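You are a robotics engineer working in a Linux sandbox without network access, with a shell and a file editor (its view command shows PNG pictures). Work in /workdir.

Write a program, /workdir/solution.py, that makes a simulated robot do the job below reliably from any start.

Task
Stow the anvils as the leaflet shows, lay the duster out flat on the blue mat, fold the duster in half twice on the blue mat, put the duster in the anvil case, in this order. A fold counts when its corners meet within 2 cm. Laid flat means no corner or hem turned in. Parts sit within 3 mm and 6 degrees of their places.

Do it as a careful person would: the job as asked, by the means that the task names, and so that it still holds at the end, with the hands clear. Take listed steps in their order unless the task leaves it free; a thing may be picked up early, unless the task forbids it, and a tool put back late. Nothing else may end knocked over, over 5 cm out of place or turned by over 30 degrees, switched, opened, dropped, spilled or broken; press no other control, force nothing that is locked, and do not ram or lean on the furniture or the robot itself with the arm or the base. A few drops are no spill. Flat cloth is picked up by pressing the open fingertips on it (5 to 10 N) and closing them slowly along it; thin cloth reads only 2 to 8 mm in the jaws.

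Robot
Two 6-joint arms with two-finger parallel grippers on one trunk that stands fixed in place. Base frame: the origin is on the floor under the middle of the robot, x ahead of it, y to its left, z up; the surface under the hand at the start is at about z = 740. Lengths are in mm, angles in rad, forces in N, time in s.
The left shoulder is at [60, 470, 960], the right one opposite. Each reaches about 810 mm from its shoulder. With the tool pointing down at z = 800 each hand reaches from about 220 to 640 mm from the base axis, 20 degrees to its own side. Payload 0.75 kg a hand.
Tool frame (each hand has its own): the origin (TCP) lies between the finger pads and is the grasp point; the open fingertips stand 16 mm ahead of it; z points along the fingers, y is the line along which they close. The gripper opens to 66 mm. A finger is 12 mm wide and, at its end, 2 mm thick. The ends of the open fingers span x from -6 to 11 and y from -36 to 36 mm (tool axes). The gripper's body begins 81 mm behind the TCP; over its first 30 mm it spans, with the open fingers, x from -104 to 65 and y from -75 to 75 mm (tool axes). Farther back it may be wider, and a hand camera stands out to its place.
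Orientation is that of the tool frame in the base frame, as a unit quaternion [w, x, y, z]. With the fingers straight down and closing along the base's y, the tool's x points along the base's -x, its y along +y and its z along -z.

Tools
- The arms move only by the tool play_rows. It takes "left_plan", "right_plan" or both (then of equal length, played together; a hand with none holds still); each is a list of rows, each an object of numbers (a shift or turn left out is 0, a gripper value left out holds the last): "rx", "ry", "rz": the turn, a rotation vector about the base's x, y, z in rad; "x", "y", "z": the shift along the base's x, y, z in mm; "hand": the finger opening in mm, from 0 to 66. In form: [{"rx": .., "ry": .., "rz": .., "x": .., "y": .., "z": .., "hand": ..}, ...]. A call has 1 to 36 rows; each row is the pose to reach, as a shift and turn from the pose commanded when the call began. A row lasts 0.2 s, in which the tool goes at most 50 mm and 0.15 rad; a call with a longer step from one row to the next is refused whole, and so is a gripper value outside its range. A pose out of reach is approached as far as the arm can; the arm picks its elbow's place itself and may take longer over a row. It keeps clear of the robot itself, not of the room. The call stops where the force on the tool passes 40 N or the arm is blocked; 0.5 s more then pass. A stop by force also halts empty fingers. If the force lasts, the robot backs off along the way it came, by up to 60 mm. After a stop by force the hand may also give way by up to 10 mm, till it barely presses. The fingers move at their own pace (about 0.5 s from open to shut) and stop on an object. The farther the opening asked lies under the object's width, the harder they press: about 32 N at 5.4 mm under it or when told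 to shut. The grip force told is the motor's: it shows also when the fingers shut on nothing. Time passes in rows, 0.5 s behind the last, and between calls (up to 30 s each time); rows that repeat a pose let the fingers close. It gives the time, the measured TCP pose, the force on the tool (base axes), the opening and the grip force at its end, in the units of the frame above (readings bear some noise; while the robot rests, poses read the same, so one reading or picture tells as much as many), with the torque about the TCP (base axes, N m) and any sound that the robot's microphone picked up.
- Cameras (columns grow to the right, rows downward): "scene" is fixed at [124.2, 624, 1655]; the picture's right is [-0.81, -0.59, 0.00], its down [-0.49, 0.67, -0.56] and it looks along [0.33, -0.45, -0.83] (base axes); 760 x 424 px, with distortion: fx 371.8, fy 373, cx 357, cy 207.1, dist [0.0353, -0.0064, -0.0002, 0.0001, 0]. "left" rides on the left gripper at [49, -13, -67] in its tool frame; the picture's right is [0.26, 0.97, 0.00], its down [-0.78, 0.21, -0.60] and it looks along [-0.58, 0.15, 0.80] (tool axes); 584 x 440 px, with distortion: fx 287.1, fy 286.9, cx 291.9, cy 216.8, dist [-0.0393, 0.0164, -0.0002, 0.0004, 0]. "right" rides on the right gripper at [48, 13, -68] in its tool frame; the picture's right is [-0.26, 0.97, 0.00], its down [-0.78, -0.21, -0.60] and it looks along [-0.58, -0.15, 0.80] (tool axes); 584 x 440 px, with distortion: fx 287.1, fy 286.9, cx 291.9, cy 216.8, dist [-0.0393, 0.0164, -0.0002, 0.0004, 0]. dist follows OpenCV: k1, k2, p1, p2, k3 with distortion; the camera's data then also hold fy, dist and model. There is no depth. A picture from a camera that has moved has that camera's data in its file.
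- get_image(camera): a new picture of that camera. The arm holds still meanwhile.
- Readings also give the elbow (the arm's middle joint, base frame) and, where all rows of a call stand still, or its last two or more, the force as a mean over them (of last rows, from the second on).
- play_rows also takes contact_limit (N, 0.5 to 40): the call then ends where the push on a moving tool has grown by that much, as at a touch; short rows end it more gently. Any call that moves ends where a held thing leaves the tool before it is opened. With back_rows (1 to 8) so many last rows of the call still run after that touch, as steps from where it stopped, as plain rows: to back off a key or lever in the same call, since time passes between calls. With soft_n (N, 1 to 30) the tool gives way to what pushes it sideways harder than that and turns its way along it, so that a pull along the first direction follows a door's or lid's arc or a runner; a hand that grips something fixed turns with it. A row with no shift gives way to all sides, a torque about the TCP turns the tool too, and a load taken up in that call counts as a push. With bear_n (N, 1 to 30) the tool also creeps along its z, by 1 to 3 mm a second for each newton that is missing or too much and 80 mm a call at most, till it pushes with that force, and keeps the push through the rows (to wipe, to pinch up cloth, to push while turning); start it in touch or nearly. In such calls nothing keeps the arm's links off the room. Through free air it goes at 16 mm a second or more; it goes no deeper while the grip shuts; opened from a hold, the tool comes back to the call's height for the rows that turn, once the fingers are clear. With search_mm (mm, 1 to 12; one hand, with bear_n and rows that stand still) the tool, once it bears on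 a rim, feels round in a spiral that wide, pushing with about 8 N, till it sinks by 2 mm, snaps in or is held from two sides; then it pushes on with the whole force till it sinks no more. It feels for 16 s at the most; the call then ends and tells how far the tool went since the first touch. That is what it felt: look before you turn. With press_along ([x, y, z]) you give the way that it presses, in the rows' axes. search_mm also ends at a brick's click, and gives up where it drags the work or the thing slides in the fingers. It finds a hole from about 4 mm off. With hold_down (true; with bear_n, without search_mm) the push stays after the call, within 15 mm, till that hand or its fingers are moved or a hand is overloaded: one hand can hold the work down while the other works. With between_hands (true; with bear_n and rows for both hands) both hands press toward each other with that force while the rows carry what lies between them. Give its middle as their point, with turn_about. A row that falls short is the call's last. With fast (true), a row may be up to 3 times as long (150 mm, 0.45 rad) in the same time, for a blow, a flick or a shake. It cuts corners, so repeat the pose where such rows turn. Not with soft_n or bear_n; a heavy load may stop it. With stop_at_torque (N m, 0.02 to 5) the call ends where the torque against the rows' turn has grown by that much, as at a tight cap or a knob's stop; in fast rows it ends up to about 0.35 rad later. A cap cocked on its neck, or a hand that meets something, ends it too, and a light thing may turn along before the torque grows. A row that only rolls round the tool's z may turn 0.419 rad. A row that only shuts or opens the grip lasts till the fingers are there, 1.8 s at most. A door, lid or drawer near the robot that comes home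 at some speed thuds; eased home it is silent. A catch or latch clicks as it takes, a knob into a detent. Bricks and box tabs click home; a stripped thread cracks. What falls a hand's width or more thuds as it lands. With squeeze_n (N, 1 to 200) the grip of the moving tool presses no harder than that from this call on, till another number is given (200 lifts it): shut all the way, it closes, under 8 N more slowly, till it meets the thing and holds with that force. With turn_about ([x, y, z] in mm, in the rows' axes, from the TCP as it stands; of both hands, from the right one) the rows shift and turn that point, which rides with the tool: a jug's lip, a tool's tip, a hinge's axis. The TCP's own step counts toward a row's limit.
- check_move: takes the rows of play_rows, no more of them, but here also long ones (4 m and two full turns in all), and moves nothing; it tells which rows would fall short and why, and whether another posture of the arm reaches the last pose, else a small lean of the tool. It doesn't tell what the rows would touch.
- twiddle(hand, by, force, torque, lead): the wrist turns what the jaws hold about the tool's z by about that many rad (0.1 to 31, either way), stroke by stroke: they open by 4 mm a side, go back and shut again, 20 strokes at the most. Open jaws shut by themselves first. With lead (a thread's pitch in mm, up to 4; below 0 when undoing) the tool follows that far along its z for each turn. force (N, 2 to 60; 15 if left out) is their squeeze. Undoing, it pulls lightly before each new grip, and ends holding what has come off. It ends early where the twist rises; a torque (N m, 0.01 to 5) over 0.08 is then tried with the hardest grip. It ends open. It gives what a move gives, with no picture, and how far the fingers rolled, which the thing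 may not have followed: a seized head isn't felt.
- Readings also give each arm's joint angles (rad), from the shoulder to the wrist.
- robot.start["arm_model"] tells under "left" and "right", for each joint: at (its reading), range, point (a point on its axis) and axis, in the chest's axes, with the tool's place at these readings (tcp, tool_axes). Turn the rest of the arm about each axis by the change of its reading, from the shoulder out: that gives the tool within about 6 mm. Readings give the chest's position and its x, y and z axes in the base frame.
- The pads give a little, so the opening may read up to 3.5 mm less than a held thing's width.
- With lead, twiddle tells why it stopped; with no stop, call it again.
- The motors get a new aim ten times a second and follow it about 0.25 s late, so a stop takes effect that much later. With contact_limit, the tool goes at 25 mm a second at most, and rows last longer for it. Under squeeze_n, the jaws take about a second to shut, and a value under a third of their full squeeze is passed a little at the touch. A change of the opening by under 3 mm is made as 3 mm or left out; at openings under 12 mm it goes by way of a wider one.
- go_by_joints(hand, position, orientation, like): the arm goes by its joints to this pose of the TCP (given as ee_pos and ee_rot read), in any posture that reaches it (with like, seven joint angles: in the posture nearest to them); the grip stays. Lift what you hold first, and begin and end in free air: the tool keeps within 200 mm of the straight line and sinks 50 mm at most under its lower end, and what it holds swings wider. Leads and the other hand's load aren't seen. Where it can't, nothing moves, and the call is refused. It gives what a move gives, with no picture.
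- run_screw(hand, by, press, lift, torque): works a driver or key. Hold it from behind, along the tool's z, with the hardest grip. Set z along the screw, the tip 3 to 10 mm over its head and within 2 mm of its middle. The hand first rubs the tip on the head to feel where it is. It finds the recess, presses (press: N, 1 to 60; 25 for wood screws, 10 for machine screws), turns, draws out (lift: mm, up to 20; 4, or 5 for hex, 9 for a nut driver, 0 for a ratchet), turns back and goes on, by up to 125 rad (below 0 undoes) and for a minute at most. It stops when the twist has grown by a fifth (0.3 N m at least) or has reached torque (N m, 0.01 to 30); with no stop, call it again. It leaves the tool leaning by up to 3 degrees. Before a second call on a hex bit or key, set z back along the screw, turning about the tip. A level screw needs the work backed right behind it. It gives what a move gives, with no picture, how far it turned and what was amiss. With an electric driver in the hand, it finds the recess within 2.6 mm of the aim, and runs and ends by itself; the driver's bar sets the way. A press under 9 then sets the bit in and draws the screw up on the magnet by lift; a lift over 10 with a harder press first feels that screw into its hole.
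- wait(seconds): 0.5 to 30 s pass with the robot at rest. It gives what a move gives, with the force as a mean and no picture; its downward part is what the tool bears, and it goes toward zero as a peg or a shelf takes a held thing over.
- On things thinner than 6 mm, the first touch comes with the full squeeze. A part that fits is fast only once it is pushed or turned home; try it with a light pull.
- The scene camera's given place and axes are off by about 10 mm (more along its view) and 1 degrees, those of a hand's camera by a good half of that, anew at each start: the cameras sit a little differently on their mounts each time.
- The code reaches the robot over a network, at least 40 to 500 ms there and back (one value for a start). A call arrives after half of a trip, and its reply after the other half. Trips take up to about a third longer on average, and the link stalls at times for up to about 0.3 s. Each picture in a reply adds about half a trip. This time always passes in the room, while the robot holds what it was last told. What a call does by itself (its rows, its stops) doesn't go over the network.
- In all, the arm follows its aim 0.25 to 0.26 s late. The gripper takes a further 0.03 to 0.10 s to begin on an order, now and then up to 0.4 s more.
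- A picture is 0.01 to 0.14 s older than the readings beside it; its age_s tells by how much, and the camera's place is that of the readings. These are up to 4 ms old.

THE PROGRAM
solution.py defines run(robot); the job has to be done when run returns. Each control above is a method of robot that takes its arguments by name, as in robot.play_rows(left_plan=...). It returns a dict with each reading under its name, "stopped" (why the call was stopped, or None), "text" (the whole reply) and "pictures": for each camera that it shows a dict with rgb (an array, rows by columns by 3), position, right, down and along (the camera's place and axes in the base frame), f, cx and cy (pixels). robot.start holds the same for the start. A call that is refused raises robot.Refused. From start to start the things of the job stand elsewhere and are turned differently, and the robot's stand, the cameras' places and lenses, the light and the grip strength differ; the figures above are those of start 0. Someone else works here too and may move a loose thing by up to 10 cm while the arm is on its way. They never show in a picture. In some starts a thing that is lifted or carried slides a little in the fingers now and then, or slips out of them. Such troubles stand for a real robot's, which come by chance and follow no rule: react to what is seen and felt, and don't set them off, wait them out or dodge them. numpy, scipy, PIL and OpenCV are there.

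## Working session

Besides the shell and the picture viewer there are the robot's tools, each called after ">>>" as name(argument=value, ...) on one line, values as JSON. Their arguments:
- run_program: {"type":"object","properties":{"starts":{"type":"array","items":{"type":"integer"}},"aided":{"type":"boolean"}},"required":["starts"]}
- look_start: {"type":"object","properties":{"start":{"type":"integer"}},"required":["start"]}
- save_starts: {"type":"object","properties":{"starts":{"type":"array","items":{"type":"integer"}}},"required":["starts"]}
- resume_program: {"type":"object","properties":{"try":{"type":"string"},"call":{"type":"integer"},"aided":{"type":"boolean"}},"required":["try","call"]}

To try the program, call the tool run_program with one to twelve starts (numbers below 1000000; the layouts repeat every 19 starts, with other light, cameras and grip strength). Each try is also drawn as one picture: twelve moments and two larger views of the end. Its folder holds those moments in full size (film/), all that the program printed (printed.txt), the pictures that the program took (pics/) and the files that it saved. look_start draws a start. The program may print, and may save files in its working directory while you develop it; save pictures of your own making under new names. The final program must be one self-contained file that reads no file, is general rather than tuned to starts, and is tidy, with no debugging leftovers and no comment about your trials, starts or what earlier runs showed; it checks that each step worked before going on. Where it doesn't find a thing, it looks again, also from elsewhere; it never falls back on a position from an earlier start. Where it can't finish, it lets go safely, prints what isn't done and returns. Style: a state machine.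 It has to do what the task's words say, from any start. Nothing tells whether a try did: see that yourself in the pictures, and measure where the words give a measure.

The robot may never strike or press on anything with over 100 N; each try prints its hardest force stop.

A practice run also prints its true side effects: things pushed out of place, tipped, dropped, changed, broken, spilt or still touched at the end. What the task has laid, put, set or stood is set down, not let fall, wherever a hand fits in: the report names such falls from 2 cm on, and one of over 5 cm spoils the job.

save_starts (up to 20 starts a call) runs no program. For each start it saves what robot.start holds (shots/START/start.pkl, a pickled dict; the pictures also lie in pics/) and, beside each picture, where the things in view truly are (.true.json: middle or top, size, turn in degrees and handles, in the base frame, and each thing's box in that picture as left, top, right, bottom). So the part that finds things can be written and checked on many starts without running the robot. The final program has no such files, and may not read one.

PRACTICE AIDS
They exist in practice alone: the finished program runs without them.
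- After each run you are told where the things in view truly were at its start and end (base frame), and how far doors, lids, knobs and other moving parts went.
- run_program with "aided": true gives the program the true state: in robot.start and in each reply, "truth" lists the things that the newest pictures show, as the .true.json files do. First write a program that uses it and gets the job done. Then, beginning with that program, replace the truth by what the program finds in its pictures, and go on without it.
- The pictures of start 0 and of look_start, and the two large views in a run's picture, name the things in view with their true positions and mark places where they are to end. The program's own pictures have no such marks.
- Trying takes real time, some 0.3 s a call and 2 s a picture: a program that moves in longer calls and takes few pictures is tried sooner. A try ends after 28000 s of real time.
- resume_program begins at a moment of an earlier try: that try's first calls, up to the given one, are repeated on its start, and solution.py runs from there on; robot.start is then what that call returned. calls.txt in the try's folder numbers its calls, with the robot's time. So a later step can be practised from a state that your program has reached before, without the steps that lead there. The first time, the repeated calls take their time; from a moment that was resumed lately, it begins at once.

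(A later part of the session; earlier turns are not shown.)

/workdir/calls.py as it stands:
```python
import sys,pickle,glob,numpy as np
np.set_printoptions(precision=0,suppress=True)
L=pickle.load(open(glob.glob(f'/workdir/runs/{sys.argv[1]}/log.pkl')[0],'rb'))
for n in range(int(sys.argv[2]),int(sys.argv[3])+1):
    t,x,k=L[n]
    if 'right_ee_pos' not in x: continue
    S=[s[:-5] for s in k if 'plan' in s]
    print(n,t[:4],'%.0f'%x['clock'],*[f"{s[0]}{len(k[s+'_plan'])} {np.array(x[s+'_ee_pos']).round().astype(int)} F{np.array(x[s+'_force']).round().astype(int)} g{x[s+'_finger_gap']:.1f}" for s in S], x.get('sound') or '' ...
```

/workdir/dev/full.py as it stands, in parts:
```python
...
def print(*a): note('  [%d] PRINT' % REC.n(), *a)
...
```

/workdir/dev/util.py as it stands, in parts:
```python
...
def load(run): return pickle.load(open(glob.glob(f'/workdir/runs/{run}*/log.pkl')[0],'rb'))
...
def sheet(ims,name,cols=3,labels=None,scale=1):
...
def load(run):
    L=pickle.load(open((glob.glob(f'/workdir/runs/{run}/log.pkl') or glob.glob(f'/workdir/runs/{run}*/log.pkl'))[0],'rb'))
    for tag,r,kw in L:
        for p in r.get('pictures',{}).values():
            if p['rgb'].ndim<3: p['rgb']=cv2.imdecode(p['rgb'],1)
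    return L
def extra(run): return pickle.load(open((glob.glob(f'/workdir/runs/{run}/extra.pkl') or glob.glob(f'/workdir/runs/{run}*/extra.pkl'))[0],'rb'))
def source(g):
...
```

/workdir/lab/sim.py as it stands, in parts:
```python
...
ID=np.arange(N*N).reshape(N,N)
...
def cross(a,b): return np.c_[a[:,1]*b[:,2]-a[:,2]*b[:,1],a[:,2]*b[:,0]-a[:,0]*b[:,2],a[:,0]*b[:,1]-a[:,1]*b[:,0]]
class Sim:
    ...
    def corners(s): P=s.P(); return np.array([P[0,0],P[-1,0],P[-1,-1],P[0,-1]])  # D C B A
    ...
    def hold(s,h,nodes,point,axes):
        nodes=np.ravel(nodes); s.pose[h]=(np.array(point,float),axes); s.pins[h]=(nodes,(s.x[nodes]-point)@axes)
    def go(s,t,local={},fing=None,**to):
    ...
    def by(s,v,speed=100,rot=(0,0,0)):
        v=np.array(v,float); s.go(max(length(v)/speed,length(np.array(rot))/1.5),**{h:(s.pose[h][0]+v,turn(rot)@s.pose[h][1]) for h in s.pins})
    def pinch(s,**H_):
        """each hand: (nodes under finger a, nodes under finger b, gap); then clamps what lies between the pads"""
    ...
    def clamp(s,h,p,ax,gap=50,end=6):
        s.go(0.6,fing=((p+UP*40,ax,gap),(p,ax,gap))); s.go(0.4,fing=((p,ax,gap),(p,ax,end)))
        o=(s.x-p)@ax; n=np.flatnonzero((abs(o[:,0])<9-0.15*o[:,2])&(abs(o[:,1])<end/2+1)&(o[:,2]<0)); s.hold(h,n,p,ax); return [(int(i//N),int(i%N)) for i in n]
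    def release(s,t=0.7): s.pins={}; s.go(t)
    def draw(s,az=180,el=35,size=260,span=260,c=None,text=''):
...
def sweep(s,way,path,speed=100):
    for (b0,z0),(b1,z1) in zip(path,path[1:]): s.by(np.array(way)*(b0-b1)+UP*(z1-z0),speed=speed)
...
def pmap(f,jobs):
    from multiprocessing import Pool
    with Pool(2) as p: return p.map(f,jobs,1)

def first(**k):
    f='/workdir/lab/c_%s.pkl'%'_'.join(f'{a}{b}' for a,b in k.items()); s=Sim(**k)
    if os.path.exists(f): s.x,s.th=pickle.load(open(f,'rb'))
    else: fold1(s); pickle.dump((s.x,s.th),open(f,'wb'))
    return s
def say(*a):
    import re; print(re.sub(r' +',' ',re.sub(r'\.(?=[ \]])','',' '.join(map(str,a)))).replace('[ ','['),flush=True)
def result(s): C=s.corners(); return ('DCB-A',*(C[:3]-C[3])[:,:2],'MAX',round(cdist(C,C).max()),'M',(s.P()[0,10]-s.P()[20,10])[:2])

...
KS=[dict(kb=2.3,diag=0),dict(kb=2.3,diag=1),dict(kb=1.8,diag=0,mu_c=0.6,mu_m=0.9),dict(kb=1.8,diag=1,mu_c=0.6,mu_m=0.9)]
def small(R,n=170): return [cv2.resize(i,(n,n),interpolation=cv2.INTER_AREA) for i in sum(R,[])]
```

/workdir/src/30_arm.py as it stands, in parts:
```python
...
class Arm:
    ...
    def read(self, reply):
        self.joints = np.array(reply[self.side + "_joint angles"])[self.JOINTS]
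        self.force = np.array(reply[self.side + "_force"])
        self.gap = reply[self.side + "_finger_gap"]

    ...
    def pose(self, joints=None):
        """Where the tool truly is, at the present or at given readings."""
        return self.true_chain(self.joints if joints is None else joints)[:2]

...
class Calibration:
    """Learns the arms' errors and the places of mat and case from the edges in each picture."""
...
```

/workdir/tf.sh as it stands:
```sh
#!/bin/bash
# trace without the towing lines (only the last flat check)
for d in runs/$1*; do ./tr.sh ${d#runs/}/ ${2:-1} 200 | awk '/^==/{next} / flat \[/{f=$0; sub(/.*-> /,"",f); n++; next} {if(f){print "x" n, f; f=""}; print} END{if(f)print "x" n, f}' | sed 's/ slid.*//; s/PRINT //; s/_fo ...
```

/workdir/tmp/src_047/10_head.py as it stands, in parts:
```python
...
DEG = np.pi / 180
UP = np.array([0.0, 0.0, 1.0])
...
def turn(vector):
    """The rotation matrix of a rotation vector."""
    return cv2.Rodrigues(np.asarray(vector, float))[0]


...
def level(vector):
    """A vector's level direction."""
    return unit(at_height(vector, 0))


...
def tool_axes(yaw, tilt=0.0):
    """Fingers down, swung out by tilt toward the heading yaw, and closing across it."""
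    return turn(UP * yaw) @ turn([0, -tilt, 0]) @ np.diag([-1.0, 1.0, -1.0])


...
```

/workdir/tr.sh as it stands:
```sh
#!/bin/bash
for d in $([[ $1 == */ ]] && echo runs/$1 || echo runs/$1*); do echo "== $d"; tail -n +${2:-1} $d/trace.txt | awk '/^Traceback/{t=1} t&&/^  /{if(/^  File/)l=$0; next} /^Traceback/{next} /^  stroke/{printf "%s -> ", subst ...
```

```bash
cd /workdir; ./tf.sh 049 | grep -v "CLOSE {'left case': [0-9]}" | cut -c1-120; python top.py 240 0.9 6 049:second,stowed
```

```text
layout 0 tent=50 crease=30 gap=36
x9 93 flat [399 393] 76.2 [446 71] 0 t0 
111 first 38.0 D-A [-3 -10] C-B [-2 -1] 
 hangs r3.1 l3.5 > r3.1 l3.5 [-10 13 3] [-23 6 0]
137 second 19.1 [445 48] -2  [-2 -13] [5 -8] [-3 -12] t22 MAX 13 
 pinched 3.1 max 17
 hangs 2.7 max 22
153 stowed 20.3 [492 334] 0  [-5 -6] [7 -20] [1 -17] t39 MAX 21 
layout 11 tent=35 crease=40 gap=40
x9 85 flat [398 395] 76.4 [431 70] -1 t0 
102 first 38.0 D-A [-4 -7] C-B [-2 -0] 
 hangs r3.0 l3.3 > r3.0 l3.3 [-14 -6 -1] [-35 -13 -1]
128 second 18.6 [446 51] -8  [-2 -10] [6 12] [2 6] t30 MAX 24 
 pinched 4.1 max 11
 hangs 3.0 max 30
145 stowed 19.3 [483 329] 8  [-6 1] [24 -15] [8 -5] t50 MAX 36 
layout 12 tent=42 crease=30 gap=46
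x3 29 flat [399 395] 76.6 [429 -120] -6 t0 
x4 40 flat [401 391] 75.4 [442 -99] 0 t7 
 [53] Hitch in fold_once: stopped in row 3 (right hand): the held thing left the tool; the commanded pose is now the mea
53 let_go check_flat
x5 56 flat [376 362] 66.2 [442 -97] 0 t32 
r [99 -96] 63@-39 c7 -> 63 smooth_duster check_flat
x7 76 flat [389 395] 74.6 [444 -82] 0 t3 
r [-112 -120] 36@-135 c4 -> 81 smooth_duster check_flat
x8 86 flat [398 392] 75.9 [437 -92] 0 t2 
100 first 37.7 D-A [-3 -7] C-B [-1 -1] 
 hangs r4.2 l3.8 > r4.1 l3.7 [-0 11 5] [-20 -2 -4]
123 second 19.0 [449 -22] -7  [-4 -12] [6 -4] [0 -11] t30 MAX 13 
 pinched 3.1 max 12
 hangs 2.9 max 14
140 stowed 20.2 [493 182] -2  [-1 -16] [6 -12] [2 -12] t31 MAX 16 
layout 13 tent=50 crease=30 gap=36
x9 92 flat [395 396] 75.8 [438 -76] -2 t0 
108 first 38.0 D-A [-3 -8] C-B [-3 -2] 
 hangs r4.2 l8.6 > r4.0 l8.6 [-23 20 1] [-25 0 -2]
133 second 19.6 [443 3] 3  [-3 -3] [9 -3] [1 -18] t24 MAX 18 
 pinched 3.4 max 25
 hangs 2.5 max 132
149 stowed 26.5 [489 202] -24  [-16 11] [102 -112] [67 -101] t50 MAX 171 
layout 14 tent=42 crease=30 gap=46
x5 46 flat [397 396] 76.2 [441 -87] -2 t0 
65 first 37.9 D-A [-4 -8] C-B [-3 -4] 
 hangs r2.4 l3.1 > r2.4 l3.1 [-14 10 4] [-22 -4 -1]
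88 second 19.0 [449 -23] -3  [-3 -8] [7 12] [1 -3] t23 MAX 22 
 pinched 3.5 max 12
 hangs 3.1 max 27
104 stowed 20.3 [485 182] -5  [-7 2] [11 -10] [3 -6] t26 MAX 22 
layout 16 tent=35 crease=40 gap=40
x6 63 flat [397 396] 76.1 [443 -65] -1 t0 
82 first 38.2 D-A [-3 -10] C-B [-3 -4] 
 hangs r3.2 l8.3 > r3.2 l8.0 [-18 -7 1] [-33 -24 1]
105 second 19.5 [441 5] 4  [-0 -9] [6 19] [-1 10] t26 MAX 29 
 pinched 3.8 max 27
 hangs 3.5 max 22
121 stowed 20.9 [494 280] 1  [2 -14] [9 7] [0 9] t30 MAX 23 
layout 17 tent=42 crease=30 gap=46
x1 9 flat [382 336] 61.5 [497 -342] -11 t1 
14 lift_corners check_flat
x10 112 flat [387 396] 74.7 [451 -66] 0 t4 
r [-118 -116] 38@-134 c7 -> 116 smooth_duster check_flat
x11 120 flat [401 396] 76.2 [438 -79] 0 t4 
 EMPTY 130 right
140 first 37.9 D-A [-2 -8] C-B [-2 -1] 
 hangs r2.7 l5.9 > r2.7 l2.7 [-13 19 2] [-39 6 -4]
163 second 19.5 [443 -4] 6  [-3 -6] [10 -3] [0 -16] t24 MAX 16 
 pinched 7.4 max 22
 hangs 7.0 max 26
179 stowed 21.3 [497 279] 6  [-8 -1] [12 -21] [3 -21] t37 MAX 29 
layout 2 tent=35 crease=40 gap=40
x1 9 flat [390 357] 70.0 [549 -338] -6 t0 
r [-132 133] 150@77 c63 -> [17] Hitch in tow_duster: stopped in row 18 (right hand): the force on the tool passed its li
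17 let_go check_flat
x6 61 flat [388 392] 74.1 [492 -103] -18 t14 
r [-128 -103] 37@-152 c13 -> 65 smooth_duster check_flat
x9 89 flat [396 394] 76.0 [432 -61] 2 t0 
106 first 37.9 D-A [-5 -8] C-B [-3 -3] 
 EMPTY 114 right
 hangs r3.8 l3.2 > r3.8 l3.2 [-9 5 5] [-16 -6 0]
135 second 18.8 [447 9] -5  [-4 -12] [7 1] [-0 2] t21 MAX 17 
 pinched 3.2 max 15
 hangs 3.2 max 19
150 stowed 19.6 [479 277] 0  [-1 -15] [12 -12] [1 2] t33 MAX 18 
layout 3 tent=42 crease=30 gap=46
x5 54 flat [400 395] 76.6 [425 74] -0 t0 
71 first 38.1 D-A [-6 -7] C-B [-4 -4] 
 hangs r2.8 l2.8 > r2.8 l2.8 [-16 13 2] [-22 18 -11]
95 second 17.7 [449 42] -2  [-1 -9] [11 10] [0 0] t27 MAX 23 
 pinched 2.1 max 20
 hangs 2.1 max 143
113 stowed 23.2 [461 339] -0  [-1 40] [15 -68] [25 -83] t52 MAX 128 
layout 5 tent=50 crease=30 gap=36
x6 57 flat [400 392] 75.8 [441 -92] -1 t4 
74 first 38.0 D-A [-3 -7] C-B [-3 -0] 
 hangs r3.4 l2.9 > r3.4 l2.9 [-10 11 2] [-13 15 -2]
98 second 18.9 [445 -22] -1  [-1 -6] [8 2] [0 0] t26 MAX 12 
 pinched 4.0 max 9
 hangs 3.5 max 15
113 stowed 19.8 [486 179] 0  [-3 1] [5 -7] [0 -4] t31 MAX 11 
layout 6 tent=35 crease=40 gap=40
x7 77 flat [401 392] 76.0 [429 -90] -0 t3 
94 first 37.5 D-A [-0 -9] C-B [-0 -1] 
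 hangs r2.4 l3.7 > r2.4 l3.1 [-16 14 3] [-18 -9 -2]
117 second 19.3 [450 -21] -3  [-3 -6] [6 12] [1 -11] t22 MAX 24 
 pinched 2.7 max 17
 hangs 2.7 max 41
133 stowed 21.3 [493 179] 6  [-2 -12] [37 -29] [6 -21] t35 MAX 52 
layout 9 tent=50 crease=30 gap=36
x3 28 flat [398 376] 72.7 [463 -197] -12 t18 
l [-120 122] 49@127 c46 -> 32 smooth_duster check_flat
x6 62 flat [404 381] 73.5 [440 -93] 3 t14 
67 smooth_duster tow_duster
x7 73 flat [397 394] 76.0 [428 -65] -3 t2 
91 first 38.0 D-A [-6 -8] C-B [-4 -7] 
 EMPTY 105 left
 [105] Hitch in fold_twice: the fingers hold no cloth
105 let_go check_first
108 first 32.2 D-A [-5 -11] C-B [3 -4] 
 [117] CLOSE {'arms': 4}
 [118] CLOSE {'arms': 1}
 [119] CLOSE {'arms': 7}
 hangs r3.5 l1.5 > r3.5 l1.5 [-7 4 -5] [-22 -18 5]
131 second 17.6 [457 -19] 17  [15 -24] [15 14] [3 8] t40 MAX 38 
 pinched 4.2 max 33
 hangs 3.3 max 24
149 stowed 19.5 [489 269] -7  [1 -18] [21 -18] [6 4] t40 MAX 28 
```

View /workdir/tmp/a.png

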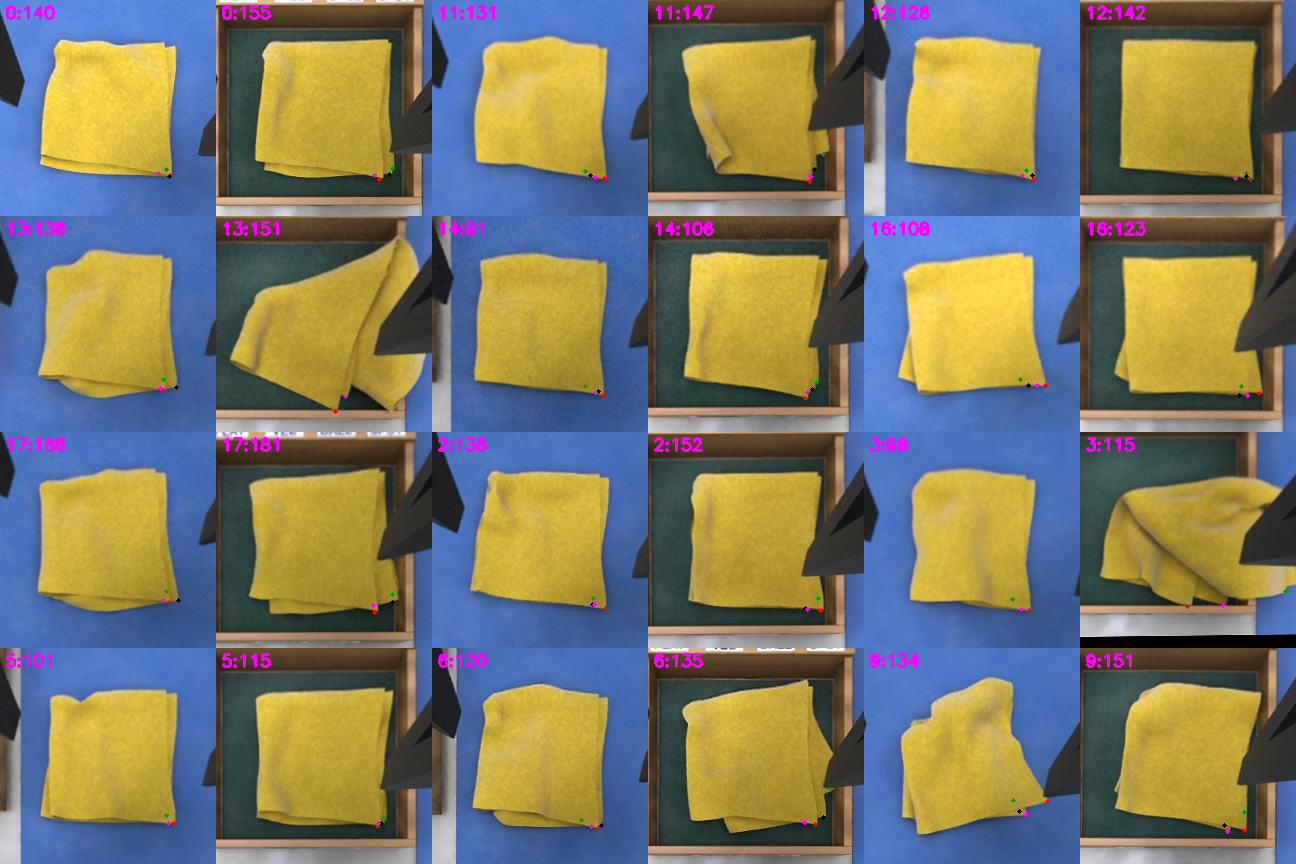

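```bash
cd /workdir && python - <<'E'
import sys; sys.path.insert(0,'/workdir/dev')
from util import *
ims=[];lab=[]
for s in (3,13,6,5):
    L=load(f'049_start{s}'); X=extra(f'049_start{s}')
    a=[int(k.split('@')[1]) for k in X if isinstance(k,str) and k.startswith('check_stowed')][-1]
    idx=[n for n,(t,x,k) in enumerate(L[:a]) if 'left' in x.get('pictures',{})][-3:]
    for n in idx: ims.append(L[n][1]['pictures']['left']['rgb']); lab.append(f'{s}:{n}')
    for n in range(idx[0],idx[1]):
        t,x,k=L[n]
        if 'left_plan' in k: print(s,n,np.round(x['left_ee_pos']),np.round(x['left_force']),x['left_finger_gap'])
L=load('049_start9')
for n in (103,104):
    for c,p in L[n][1]['pictures'].items(): ims.append(p['rgb']); lab.append(f'9:{n}')
sheet(ims,'/workdir/tmp/a.png',3,lab,0.6)
E
python calls.py 049_start9 95 106
```

```text
3 101 [454.  92. 767.] [ 1. -1.  3.] 50.0
3 102 [452.  94. 762.] [-7.  6.  4.] 50.0
3 103 [452.  94. 762.] [ 1. -1.  6.] 50.0
3 104 [452.  94. 761.] [ 2. -2.  7.] 50.0
3 105 [454.  79. 761.] [-10.  10.   9.] 2.1
13 139 [440.  65. 762.] [-5.  6.  5.] 50.2
13 140 [440.  65. 761.] [-2.  3.  8.] 50.2
13 141 [448.  48. 761.] [-11.  11.   8.] 3.4
6 123 [450.  38. 763.] [ 0. -1.  4.] 49.6
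6 124 [450.  38. 761.] [ 6. -7.  8.] 49.6
6 125 [448.  17. 762.] [-10.  11.   8.] 2.7
5 104 [443.  36. 762.] [-2.  3.  7.] 50.2
5 105 [453.  19. 766.] [-9. 12.  7.] 4.0
96 play 197 r20 [ 442 -170  809] F[1 0 5] g38.1 l20 [434 -59 804] F[-10  12   4] g38.1 
98 play 199 r7 [ 442 -172  766] F[-9 -5  8] g38.3 
99 play 201 r2 [ 441 -170  766] F[-11  -6   7] g2.4 
100 play 204 r8 [ 441 -161  813] F[-1  0 -8] g2.4 
101 play 205 l1 [433 -61 805] F[-7  6  3] g35.0 
102 play 207 l7 [432 -60 761] F[-10  11   4] g35.0 
105 play 209 l2 [433 -61 760] F[-10  12   4] g0.0 
106 play 211 r5 [ 445 -173  774] F[3 1 5] g2.4 l5 [431 -58 767] F[-1  2 -5] g0.0 
```

View /workdir/tmp/a.png

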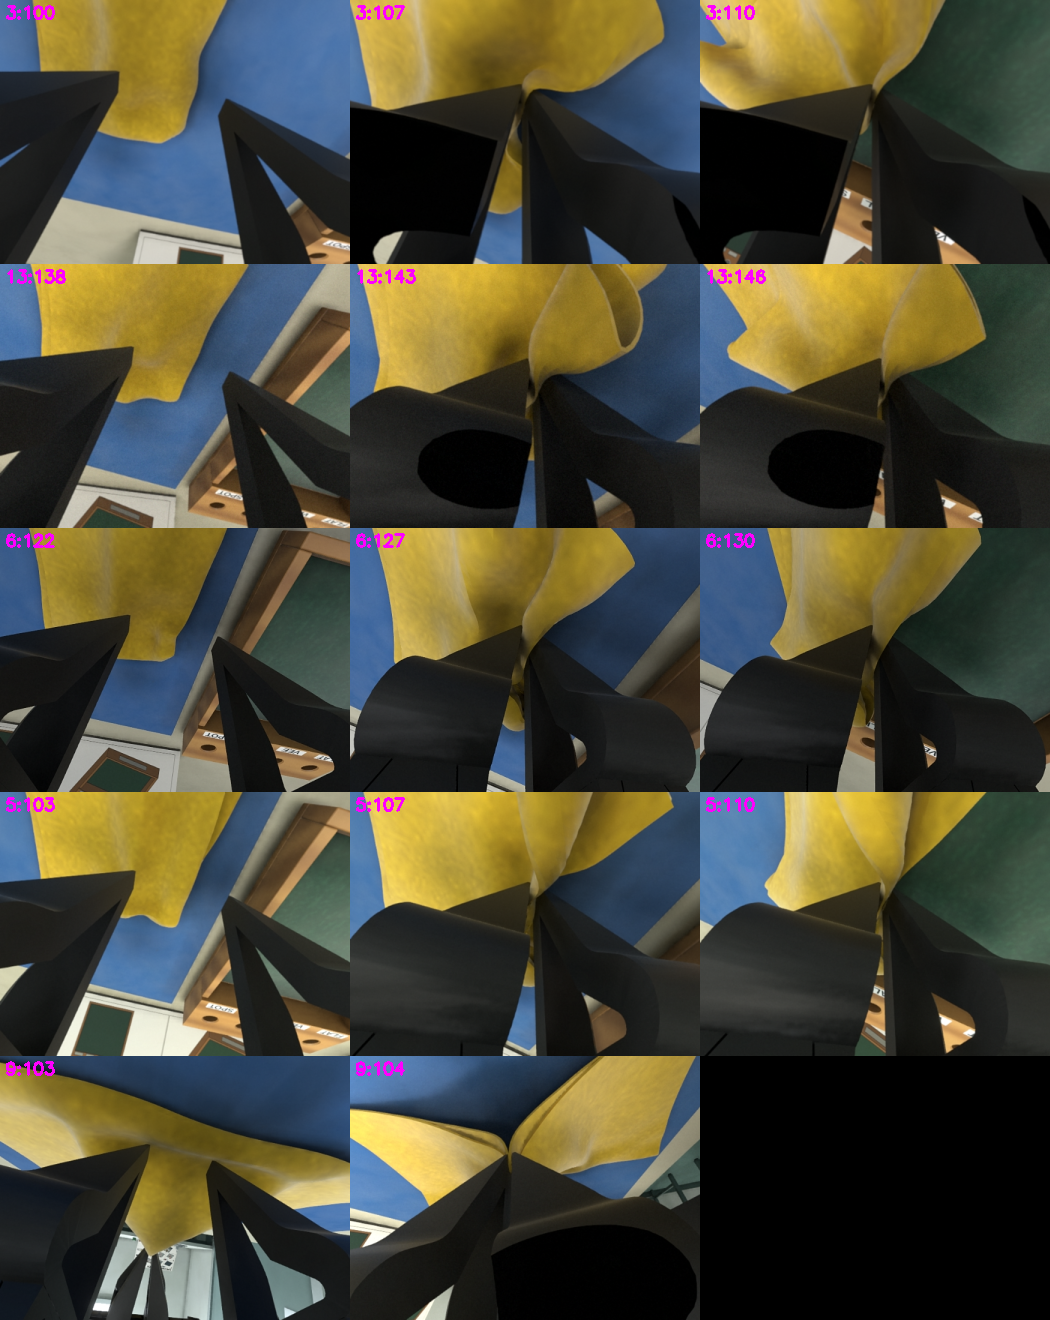

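```bash
cd /workdir && cat > dev/skew.py <<'E'
import sys; sys.path.insert(0,'/workdir/dev')
from util import *
source(globals())
ims=[];lab=[]
for d in sorted(sum([glob.glob(f'/workdir/runs/{r}*') for r in sys.argv[1:]],[])):
    d=d.split('/')[-1]; L=load(d); X=extra(d)
    ks=lambda s:[k for k in X if isinstance(k,str) and k.startswith('truth:check_'+s)]
    if not ks('second') or len(ks('first'))>1: continue
    C,T=X[ks('first')[0]]; T2=X[ks('second')[0]][1]; a=int(ks('first')[0].split('@')[1]); b=int(ks('second')[0].split('@')[1])
    n=[n for n in range(a,b) if 'left_plan' in L[n][2] and L[n][2]['left_plan'][-1].get('hand')==0][0]
    m=[n for n in range(a,b) if 'right_plan' in L[n][2] and L[n][2]['right_plan'][-1].get('hand')==0][-1]
    c=Calibration(L[0][1]); c.state[:]=X[max(k for k in X if isinstance(k,int) and k<b+5)]['state']
    def tip(s,n): c.arms[s].read(L[n][1]); return c.arms[s].tip()
    ac=level(T[1]+T[2]-T[0]-T[3]); al=np.cross(UP,ac); M=T.mean(0); M[2]=742; F=np.c_[ac,al,UP]
    w=[n for n in range(a,b) if L[n][0]=='wait'][0]
    print(d[9:],'R',(tip('right',m)-M)@F,'L',(tip('left',n)-M)@F,'hang',(tip('left',w)-tip('right',w)),'g%.1f'%L[n][1]['left_finger_gap'],'B-A',(T2[2]-T2[3])[:2].round(),'C-D',(T2[1]-T2[0])[:2].round())
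    for k in range(w,w+5):
        for cam,p in L[k][1].get('pictures',{}).items():
            if cam!='scene': ims.append(p['rgb'][:260]); lab.append(d[9:]+cam[0])
sheet(ims,'/workdir/tmp/a.png',4,lab,0.6)
E
python dev/skew.py 049
```

```text
0 R [-0.2  4.8  4.6] L [  1.8 100.4   7.2] hang [-0.2 98.5 -0.8] g3.5 B-A [ -3. -12.] C-D [7. 5.]
11 R [1.4 5.3 5.4] L [ 1.5 90.4  7.9] hang [ 2.1 88.6  0.5] g3.3 B-A [2. 6.] C-D [ 8. 22.]
12 R [2.5 5.9 4.9] L [ 3.2 98.1  7.7] hang [-0.1 94.1 -1.4] g3.8 B-A [  0. -11.] C-D [10.  8.]
13 R [1.1 4.9 4.5] L [-0.6 98.9  9.3] hang [-1.  99.3  0.2] g8.6 B-A [  1. -18.] C-D [12. -0.]
14 R [3.  1.5 4.6] L [  2.4 100.3   8.2] hang [ 0.8 97.2 -1.6] g3.1 B-A [ 1. -3.] C-D [10. 20.]
16 R [-0.2  0.6  4.5] L [ 1.6 90.1  8. ] hang [-0.1 88.9  1.1] g8.3 B-A [-1. 10.] C-D [ 6. 28.]
17 R [3.2 3.1 5.2] L [ 1.4 98.9  9.1] hang [-1.  99.4  1.8] g5.9 B-A [  0. -16.] C-D [13.  3.]
2 R [1.5 2.5 4.7] L [ 0.1 86.3  6.9] hang [ 0.5 87.2 -1. ] g3.2 B-A [-0.  2.] C-D [11. 13.]
3 R [0.3 4.1 5.3] L [  4.7 103.8   7.3] hang [-1.4 96.9 -2. ] g2.8 B-A [0. 0.] C-D [12. 19.]
5 R [1.8 1.9 5.1] L [ 1.5 98.4  8.1] hang [-0.2 97.6  0.6] g2.9 B-A [0. 0.] C-D [9. 8.]
6 R [4.6 1.8 4.5] L [ 3.6 91.9  8.3] hang [-0.4 89.3 -1. ] g3.7 B-A [  1. -11.] C-D [ 9. 18.]
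```

View /workdir/tmp/a.png

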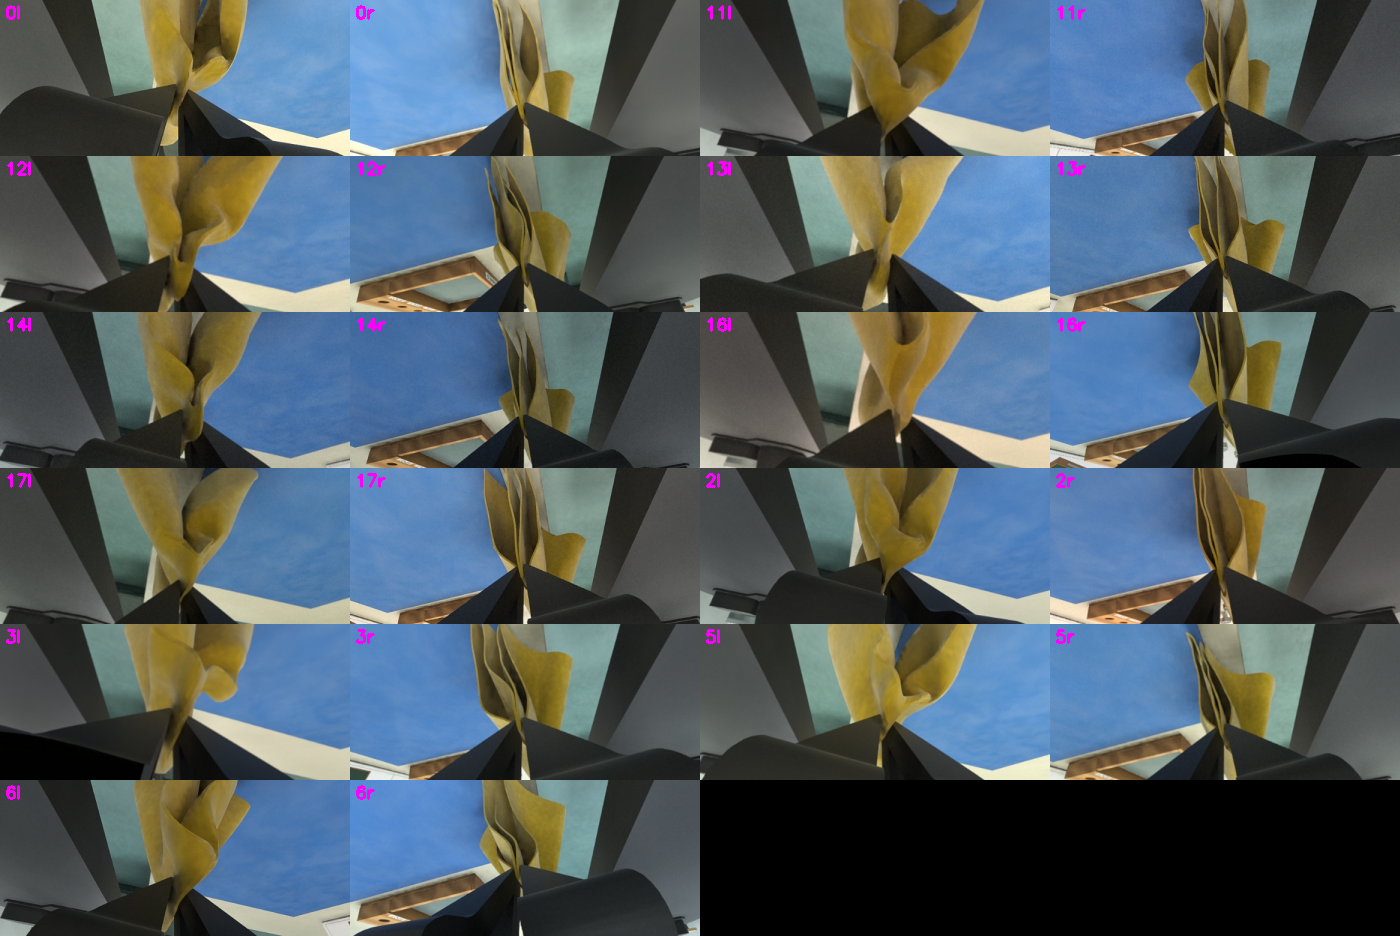

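```bash
cd /workdir/lab && cat > t7.py <<'E'
from sim import *
def f(a):
    (h,r,gap,rot,pull),k=a; s=first(**KS[k]); ims=[]; dx=(1,2,0,1)[k]
    s.pinch(r=(ID[9,[0,20]],ID[11,[0,20]],4.2)); yc=s.P()[10,:,1].max(); p0=s.pose['r']; s.by((0,h*h/280,h),60); s.go(0.3)
    n=s.clamp('l',np.array([p0[0][0]+dx,yc-r,5]),tool_axes(-np.pi/2,38*DEG),gap); pl=s.pose['l']
    s.go(0.6,l=(pl[0]+(0,pull,h+10),tool_axes(-np.pi/2,(38-rot)*DEG)),r=(p0[0]+UP*(h+10),p0[1]))
    s.by((0,0,130-h),130); s.go(0.5); ims.append(s.draw(180,-80,text=a)); sweep(s,(1,0,0),S2); s.release(); ims.append(s.draw(180,-89)); say(a,sum(j<10 for i,j in n),sum(j>10 for i,j in n),*result(s)); return ims
P=[(42,32,42,0,0),(42,32,42,24,0),(42,32,42,24,6),(42,32,42,0,6)]
sheet(small(pmap(f,[(p,k) for p in P for k in range(4)]),160),8)
E
time python t7.py | sort
```

```text
((42, 32, 42, 0, 0), 0) 1 2 DCB-A [0 -1] [-1 11] [-3 17] MAX 18 M [-15 -18]
((42, 32, 42, 0, 0), 1) 2 2 DCB-A [4 -0] [2 19] [3 19] MAX 20 M [-22 -22]
((42, 32, 42, 0, 0), 2) 1 1 DCB-A [1 2] [1 9] [1 10] MAX 10 M [-10 -10]
((42, 32, 42, 0, 0), 3) 1 1 DCB-A [1 2] [1 9] [1 8] MAX 9 M [-8 -11]
((42, 32, 42, 0, 6), 0) 1 2 DCB-A [1 -2] [-2 15] [-3 22] MAX 24 M [-34 -7]
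((42, 32, 42, 0, 6), 1) 2 2 DCB-A [3 0] [4 18] [2 18] MAX 18 M [-21 -22]
((42, 32, 42, 0, 6), 2) 1 1 DCB-A [3 1] [-1 9] [-1 12] MAX 12 M [-9 -13]
((42, 32, 42, 0, 6), 3) 1 1 DCB-A [2 1] [-2 16] [9 9] MAX 16 M [-15 -9]
((42, 32, 42, 24, 0), 0) 1 2 DCB-A [1 -0] [-1 1] [-1 2] MAX 4 M [-1 -7]
((42, 32, 42, 24, 0), 1) 2 2 DCB-A [5 -1] [-1 6] [-1 5] MAX 9 M [-3 -13]
((42, 32, 42, 24, 0), 2) 1 1 DCB-A [2 -2] [-4 19] [-0 7] MAX 22 M [-15 -26]
((42, 32, 42, 24, 0), 3) 1 1 DCB-A [4 1] [2 1] [2 1] MAX 4 M [-1 -6]
((42, 32, 42, 24, 6), 0) 1 2 DCB-A [4 -2] [-1 0] [-0 2] MAX 7 M [0 -9]
((42, 32, 42, 24, 6), 1) 2 2 DCB-A [4 -0] [2 11] [2 10] MAX 11 M [-12 -15]
((42, 32, 42, 24, 6), 2) 1 1 DCB-A [2 1] [0 14] [-0 12] MAX 14 M [-20 6]
((42, 32, 42, 24, 6), 3) 1 1 DCB-A [2 2] [2 6] [2 5] MAX 7 M [-6 -7]
real	1m34.195s
user	2m58.213s
sys	0m2.969s
```

View /workdir/tmp/a.png

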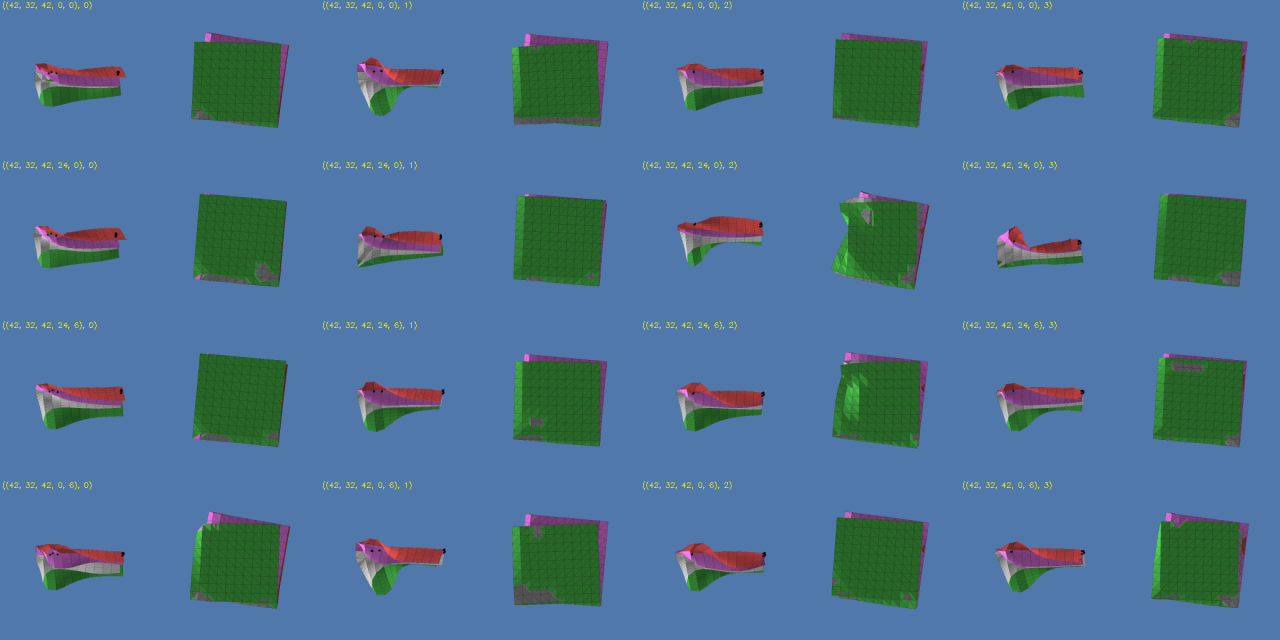

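```bash
cd /workdir/lab && cat t5.py | head -30; cat > t8.py <<'E'
from sim import *
def f(a):
    (rows,deep,up,lean,pull),k=a; s=first(**KS[k]); ims=[]
    s.pinch(r=(ID[9,[0,20]],ID[11,[0,20]],4.2)); P=s.P(); yc=P[10,:,1].max(); p0=s.pose['r']
    nodes=[ID[i,j] for i in rows for j in range(21) if P[i,j,1]>yc-deep]; p=np.array([p0[0][0],yc-deep,2.]); s.hold('l',nodes,p,np.eye(3))
    l=s.pins['l'][1].copy(); l[:,2]*=0.25; s.go(0.4,local={'l':l},l=(p,turn([up*DEG,0,0])))
    s.go(0.6,l=(p+(0,pull,40),turn([(up-lean)*DEG,0,0])),r=(p0[0]+UP*40,p0[1]))
    s.by((0,0,100),130); s.go(0.5); ims.append(s.draw(180,-80,text=a)); ims.append(s.draw(120,20)); sweep(s,(1,0,0),S2); s.release(); ims+=[s.draw(180,-89),s.draw(180,89)]; say(a,len(nodes),*result(s)); return ims
P=[((10,),22,90,0,0),((10,),22,90,45,0),((10,),10,90,30,0)]
sheet(small(pmap(f,[(p,k) for p in P for k in range(4)]),150),8)
E
time python t8.py | sort
```

```text
from sim import *
def f(a):
    k,i,h=a; s=second(**KS[k]); r0=result(s); ims=[s.draw(180,89,text=a)]; add_case(s,36,230)
    n=ID[[i,20-i]][:,9:12].ravel(); p=s.x[n].mean(0); s.hold('l',n,p,np.eye(3))
    for j,(y,z) in enumerate(((105,h),(190,h),(250,h*0.7),(285,28),(305,16))):
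        s.by(np.array([p[0],y,z])-s.pose['l'][0],80)
        if j in(1,2): ims.append(s.draw(200,30))
    s.release(); ims.append(s.draw(180,89,c=(0,230,0))); say(a,*r0,'->',*result(s)); return ims
pmap(lambda_:=f,[]) 
for k in KS: second(**k)
sheet(small(pmap(f,[(k,i,h) for i,h in((5,50),(5,80),(3,60),(7,60)) for k in range(4)])),8)
(((10,), 10, 90, 30, 0), 0) 2 DCB-A [2 -5] [1 -2] [-1 5] MAX 10 M [-1 -6]
(((10,), 10, 90, 30, 0), 1) 2 DCB-A [8 -6] [11 31] [5 45] MAX 51 M [-61 -39]
(((10,), 10, 90, 30, 0), 2) 2 DCB-A [-0 1] [-1 4] [-1 6] MAX 6 M [-4 -6]
(((10,), 10, 90, 30, 0), 3) 1 DCB-A [3 1] [-1 14] [-1 15] MAX 15 M [-13 -18]
(((10,), 22, 90, 0, 0), 0) 4 DCB-A [-1 -9] [1 25] [1 24] MAX 34 M [-32 -35]
(((10,), 22, 90, 0, 0), 1) 4 DCB-A [0 -4] [125 -25] [22 40] MAX 128 M [-159 80]
(((10,), 22, 90, 0, 0), 2) 3 DCB-A [1 -2] [32 18] [0 16] MAX 37 M [-47 -13]
(((10,), 22, 90, 0, 0), 3) 3 DCB-A [2 -2] [14 -16] [4 17] MAX 38 M [-82 133]
(((10,), 22, 90, 45, 0), 0) 4 DCB-A [1 -7] [2 23] [1 28] MAX 36 M [-33 -33]
(((10,), 22, 90, 45, 0), 1) 4 DCB-A [5 -3] [16 49] [16 52] MAX 56 M [-68 -46]
(((10,), 22, 90, 45, 0), 2) 3 DCB-A [1 -2] [1 0] [1 -0] MAX 4 M [0 -3]
(((10,), 22, 90, 45, 0), 3) 3 DCB-A [1 2] [1 11] [4 7] MAX 11 M [-13 -7]
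real	0m51.621s
user	1m40.265s
sys	0m1.831s
```

View /workdir/tmp/a.png

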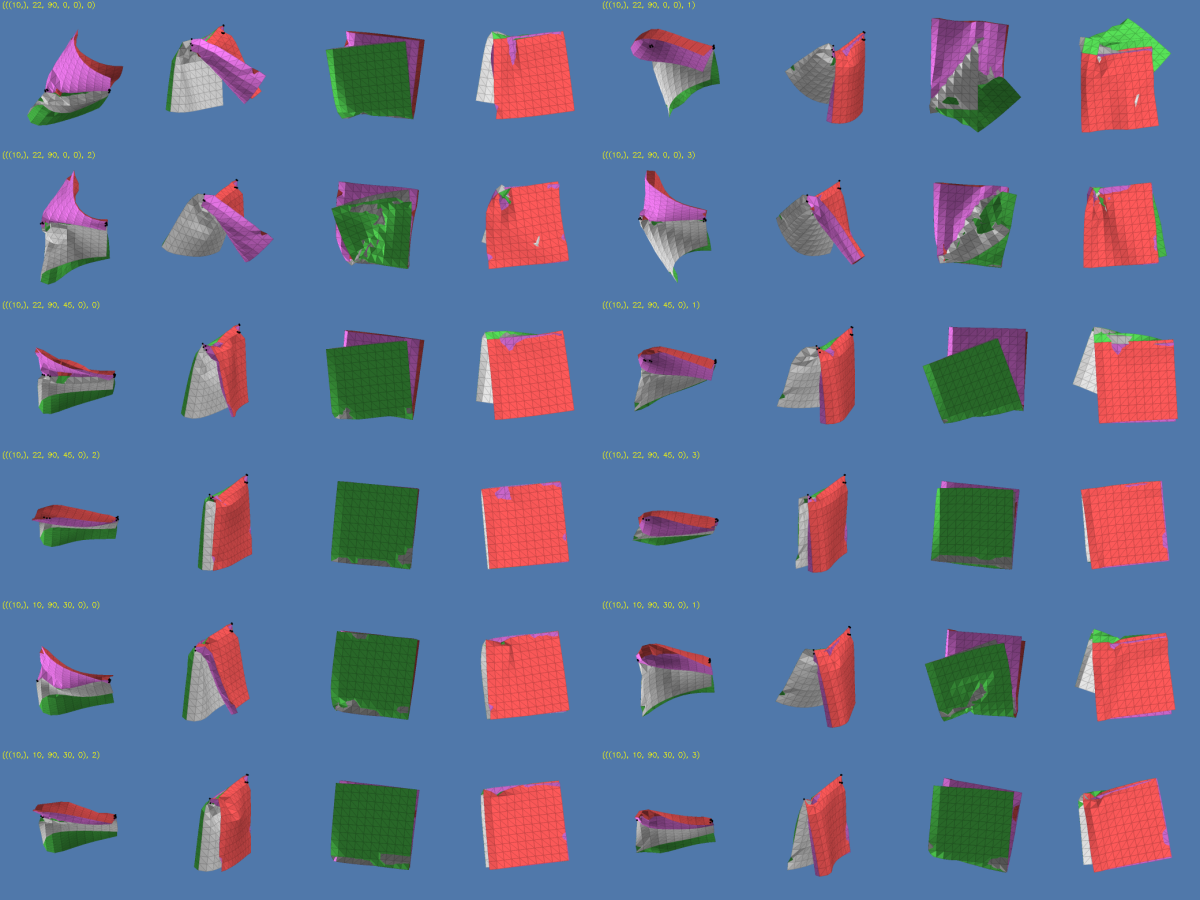

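```bash
cd /workdir/lab && cat > t9.py <<'E'
from sim import *
def f(a):
    (top,over,land,both),k=a; s=first(**KS[k]); ims=[]; C0=s.corners()
    J=[9,11] if both else [8]
    s.pinch(r=(ID[0,[1,19]],ID[2,[1,19]],4.2),l=(ID[0,J],ID[2,J],4.2 if both else 1.5)); ims.append(s.draw(200,30,text=a,span=320))
    x0=s.pose['r'][0][0]; c=C0[:,0].mean(); e=c+112+over
    for n,(x,z) in enumerate(((x0+25,0.35*top),(c-55,0.8*top),(c,top),(c+50,0.75*top),(e-20,28),(e,land))):
        s.by(np.array([x,0,z])-s.pose['r'][0]*[1,0,1],100)
        if n in(2,5): ims.append(s.draw(110,25,span=300))
    s.release(); ims+=[s.draw(180,89)]; say(a,*result(s),'slid',(s.corners()-C0)[2,:2]); return ims
P=[(100,0,10,1),(70,0,10,1),(100,-10,10,1),(100,-10,10,0)]
sheet(small(pmap(f,[(p,k) for p in P for k in range(4)]),160),8)
E
time python t9.py | sort
```

```text
((100, -10, 10, 0), 0) DCB-A [5 2] [6 4] [3 1] MAX 8 M [-3 -4] slid [-9 0]
((100, -10, 10, 0), 1) DCB-A [4 1] [4 1] [1 -0] MAX 4 M [1 -4] slid [-11 -2]
((100, -10, 10, 0), 2) DCB-A [5 2] [7 3] [3 0] MAX 8 M [-4 -3] slid [-7 -0]
((100, -10, 10, 0), 3) DCB-A [4 2] [2 -1] [-1 -3] MAX 7 M [-0 0] slid [-9 -3]
((100, -10, 10, 1), 0) DCB-A [2 -5] [3 -3] [-5 -9] MAX 11 M [-32 -19] slid [-11 0]
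((100, -10, 10, 1), 1) DCB-A [6 3] [-10 2] [-15 1] MAX 21 M [18 -2] slid [-12 -2]
((100, -10, 10, 1), 2) DCB-A [3 -4] [4 0] [-1 -4] MAX 7 M [-31 -18] slid [-10 0]
((100, -10, 10, 1), 3) DCB-A [3 1] [4 1] [0 -1] MAX 6 M [2 -2] slid [-10 -1]
((100, 0, 10, 1), 0) DCB-A [2 -6] [-1 2] [-12 -7] MAX 14 M [-22 -19] slid [-11 0]
((100, 0, 10, 1), 1) DCB-A [4 2] [-22 2] [-25 1] MAX 29 M [28 -3] slid [-12 -2]
((100, 0, 10, 1), 2) DCB-A [3 -6] [-2 -0] [-11 -8] MAX 14 M [-23 -18] slid [-10 0]
((100, 0, 10, 1), 3) DCB-A [3 1] [-2 3] [-6 1] MAX 10 M [10 -3] slid [-10 -1]
((70, 0, 10, 1), 0) DCB-A [1 -4] [3 4] [-10 -6] MAX 16 M [-26 -19] slid [-8 -0]
((70, 0, 10, 1), 1) DCB-A [4 1] [2 1] [-5 -2] MAX 10 M [2 2] slid [-10 -2]
((70, 0, 10, 1), 2) DCB-A [2 -5] [0 2] [-12 -8] MAX 16 M [-22 -13] slid [-10 0]
((70, 0, 10, 1), 3) DCB-A [3 1] [-1 4] [-6 2] MAX 9 M [9 -3] slid [-10 -1]
real	1m6.600s
user	2m7.247s
sys	0m1.985s
```

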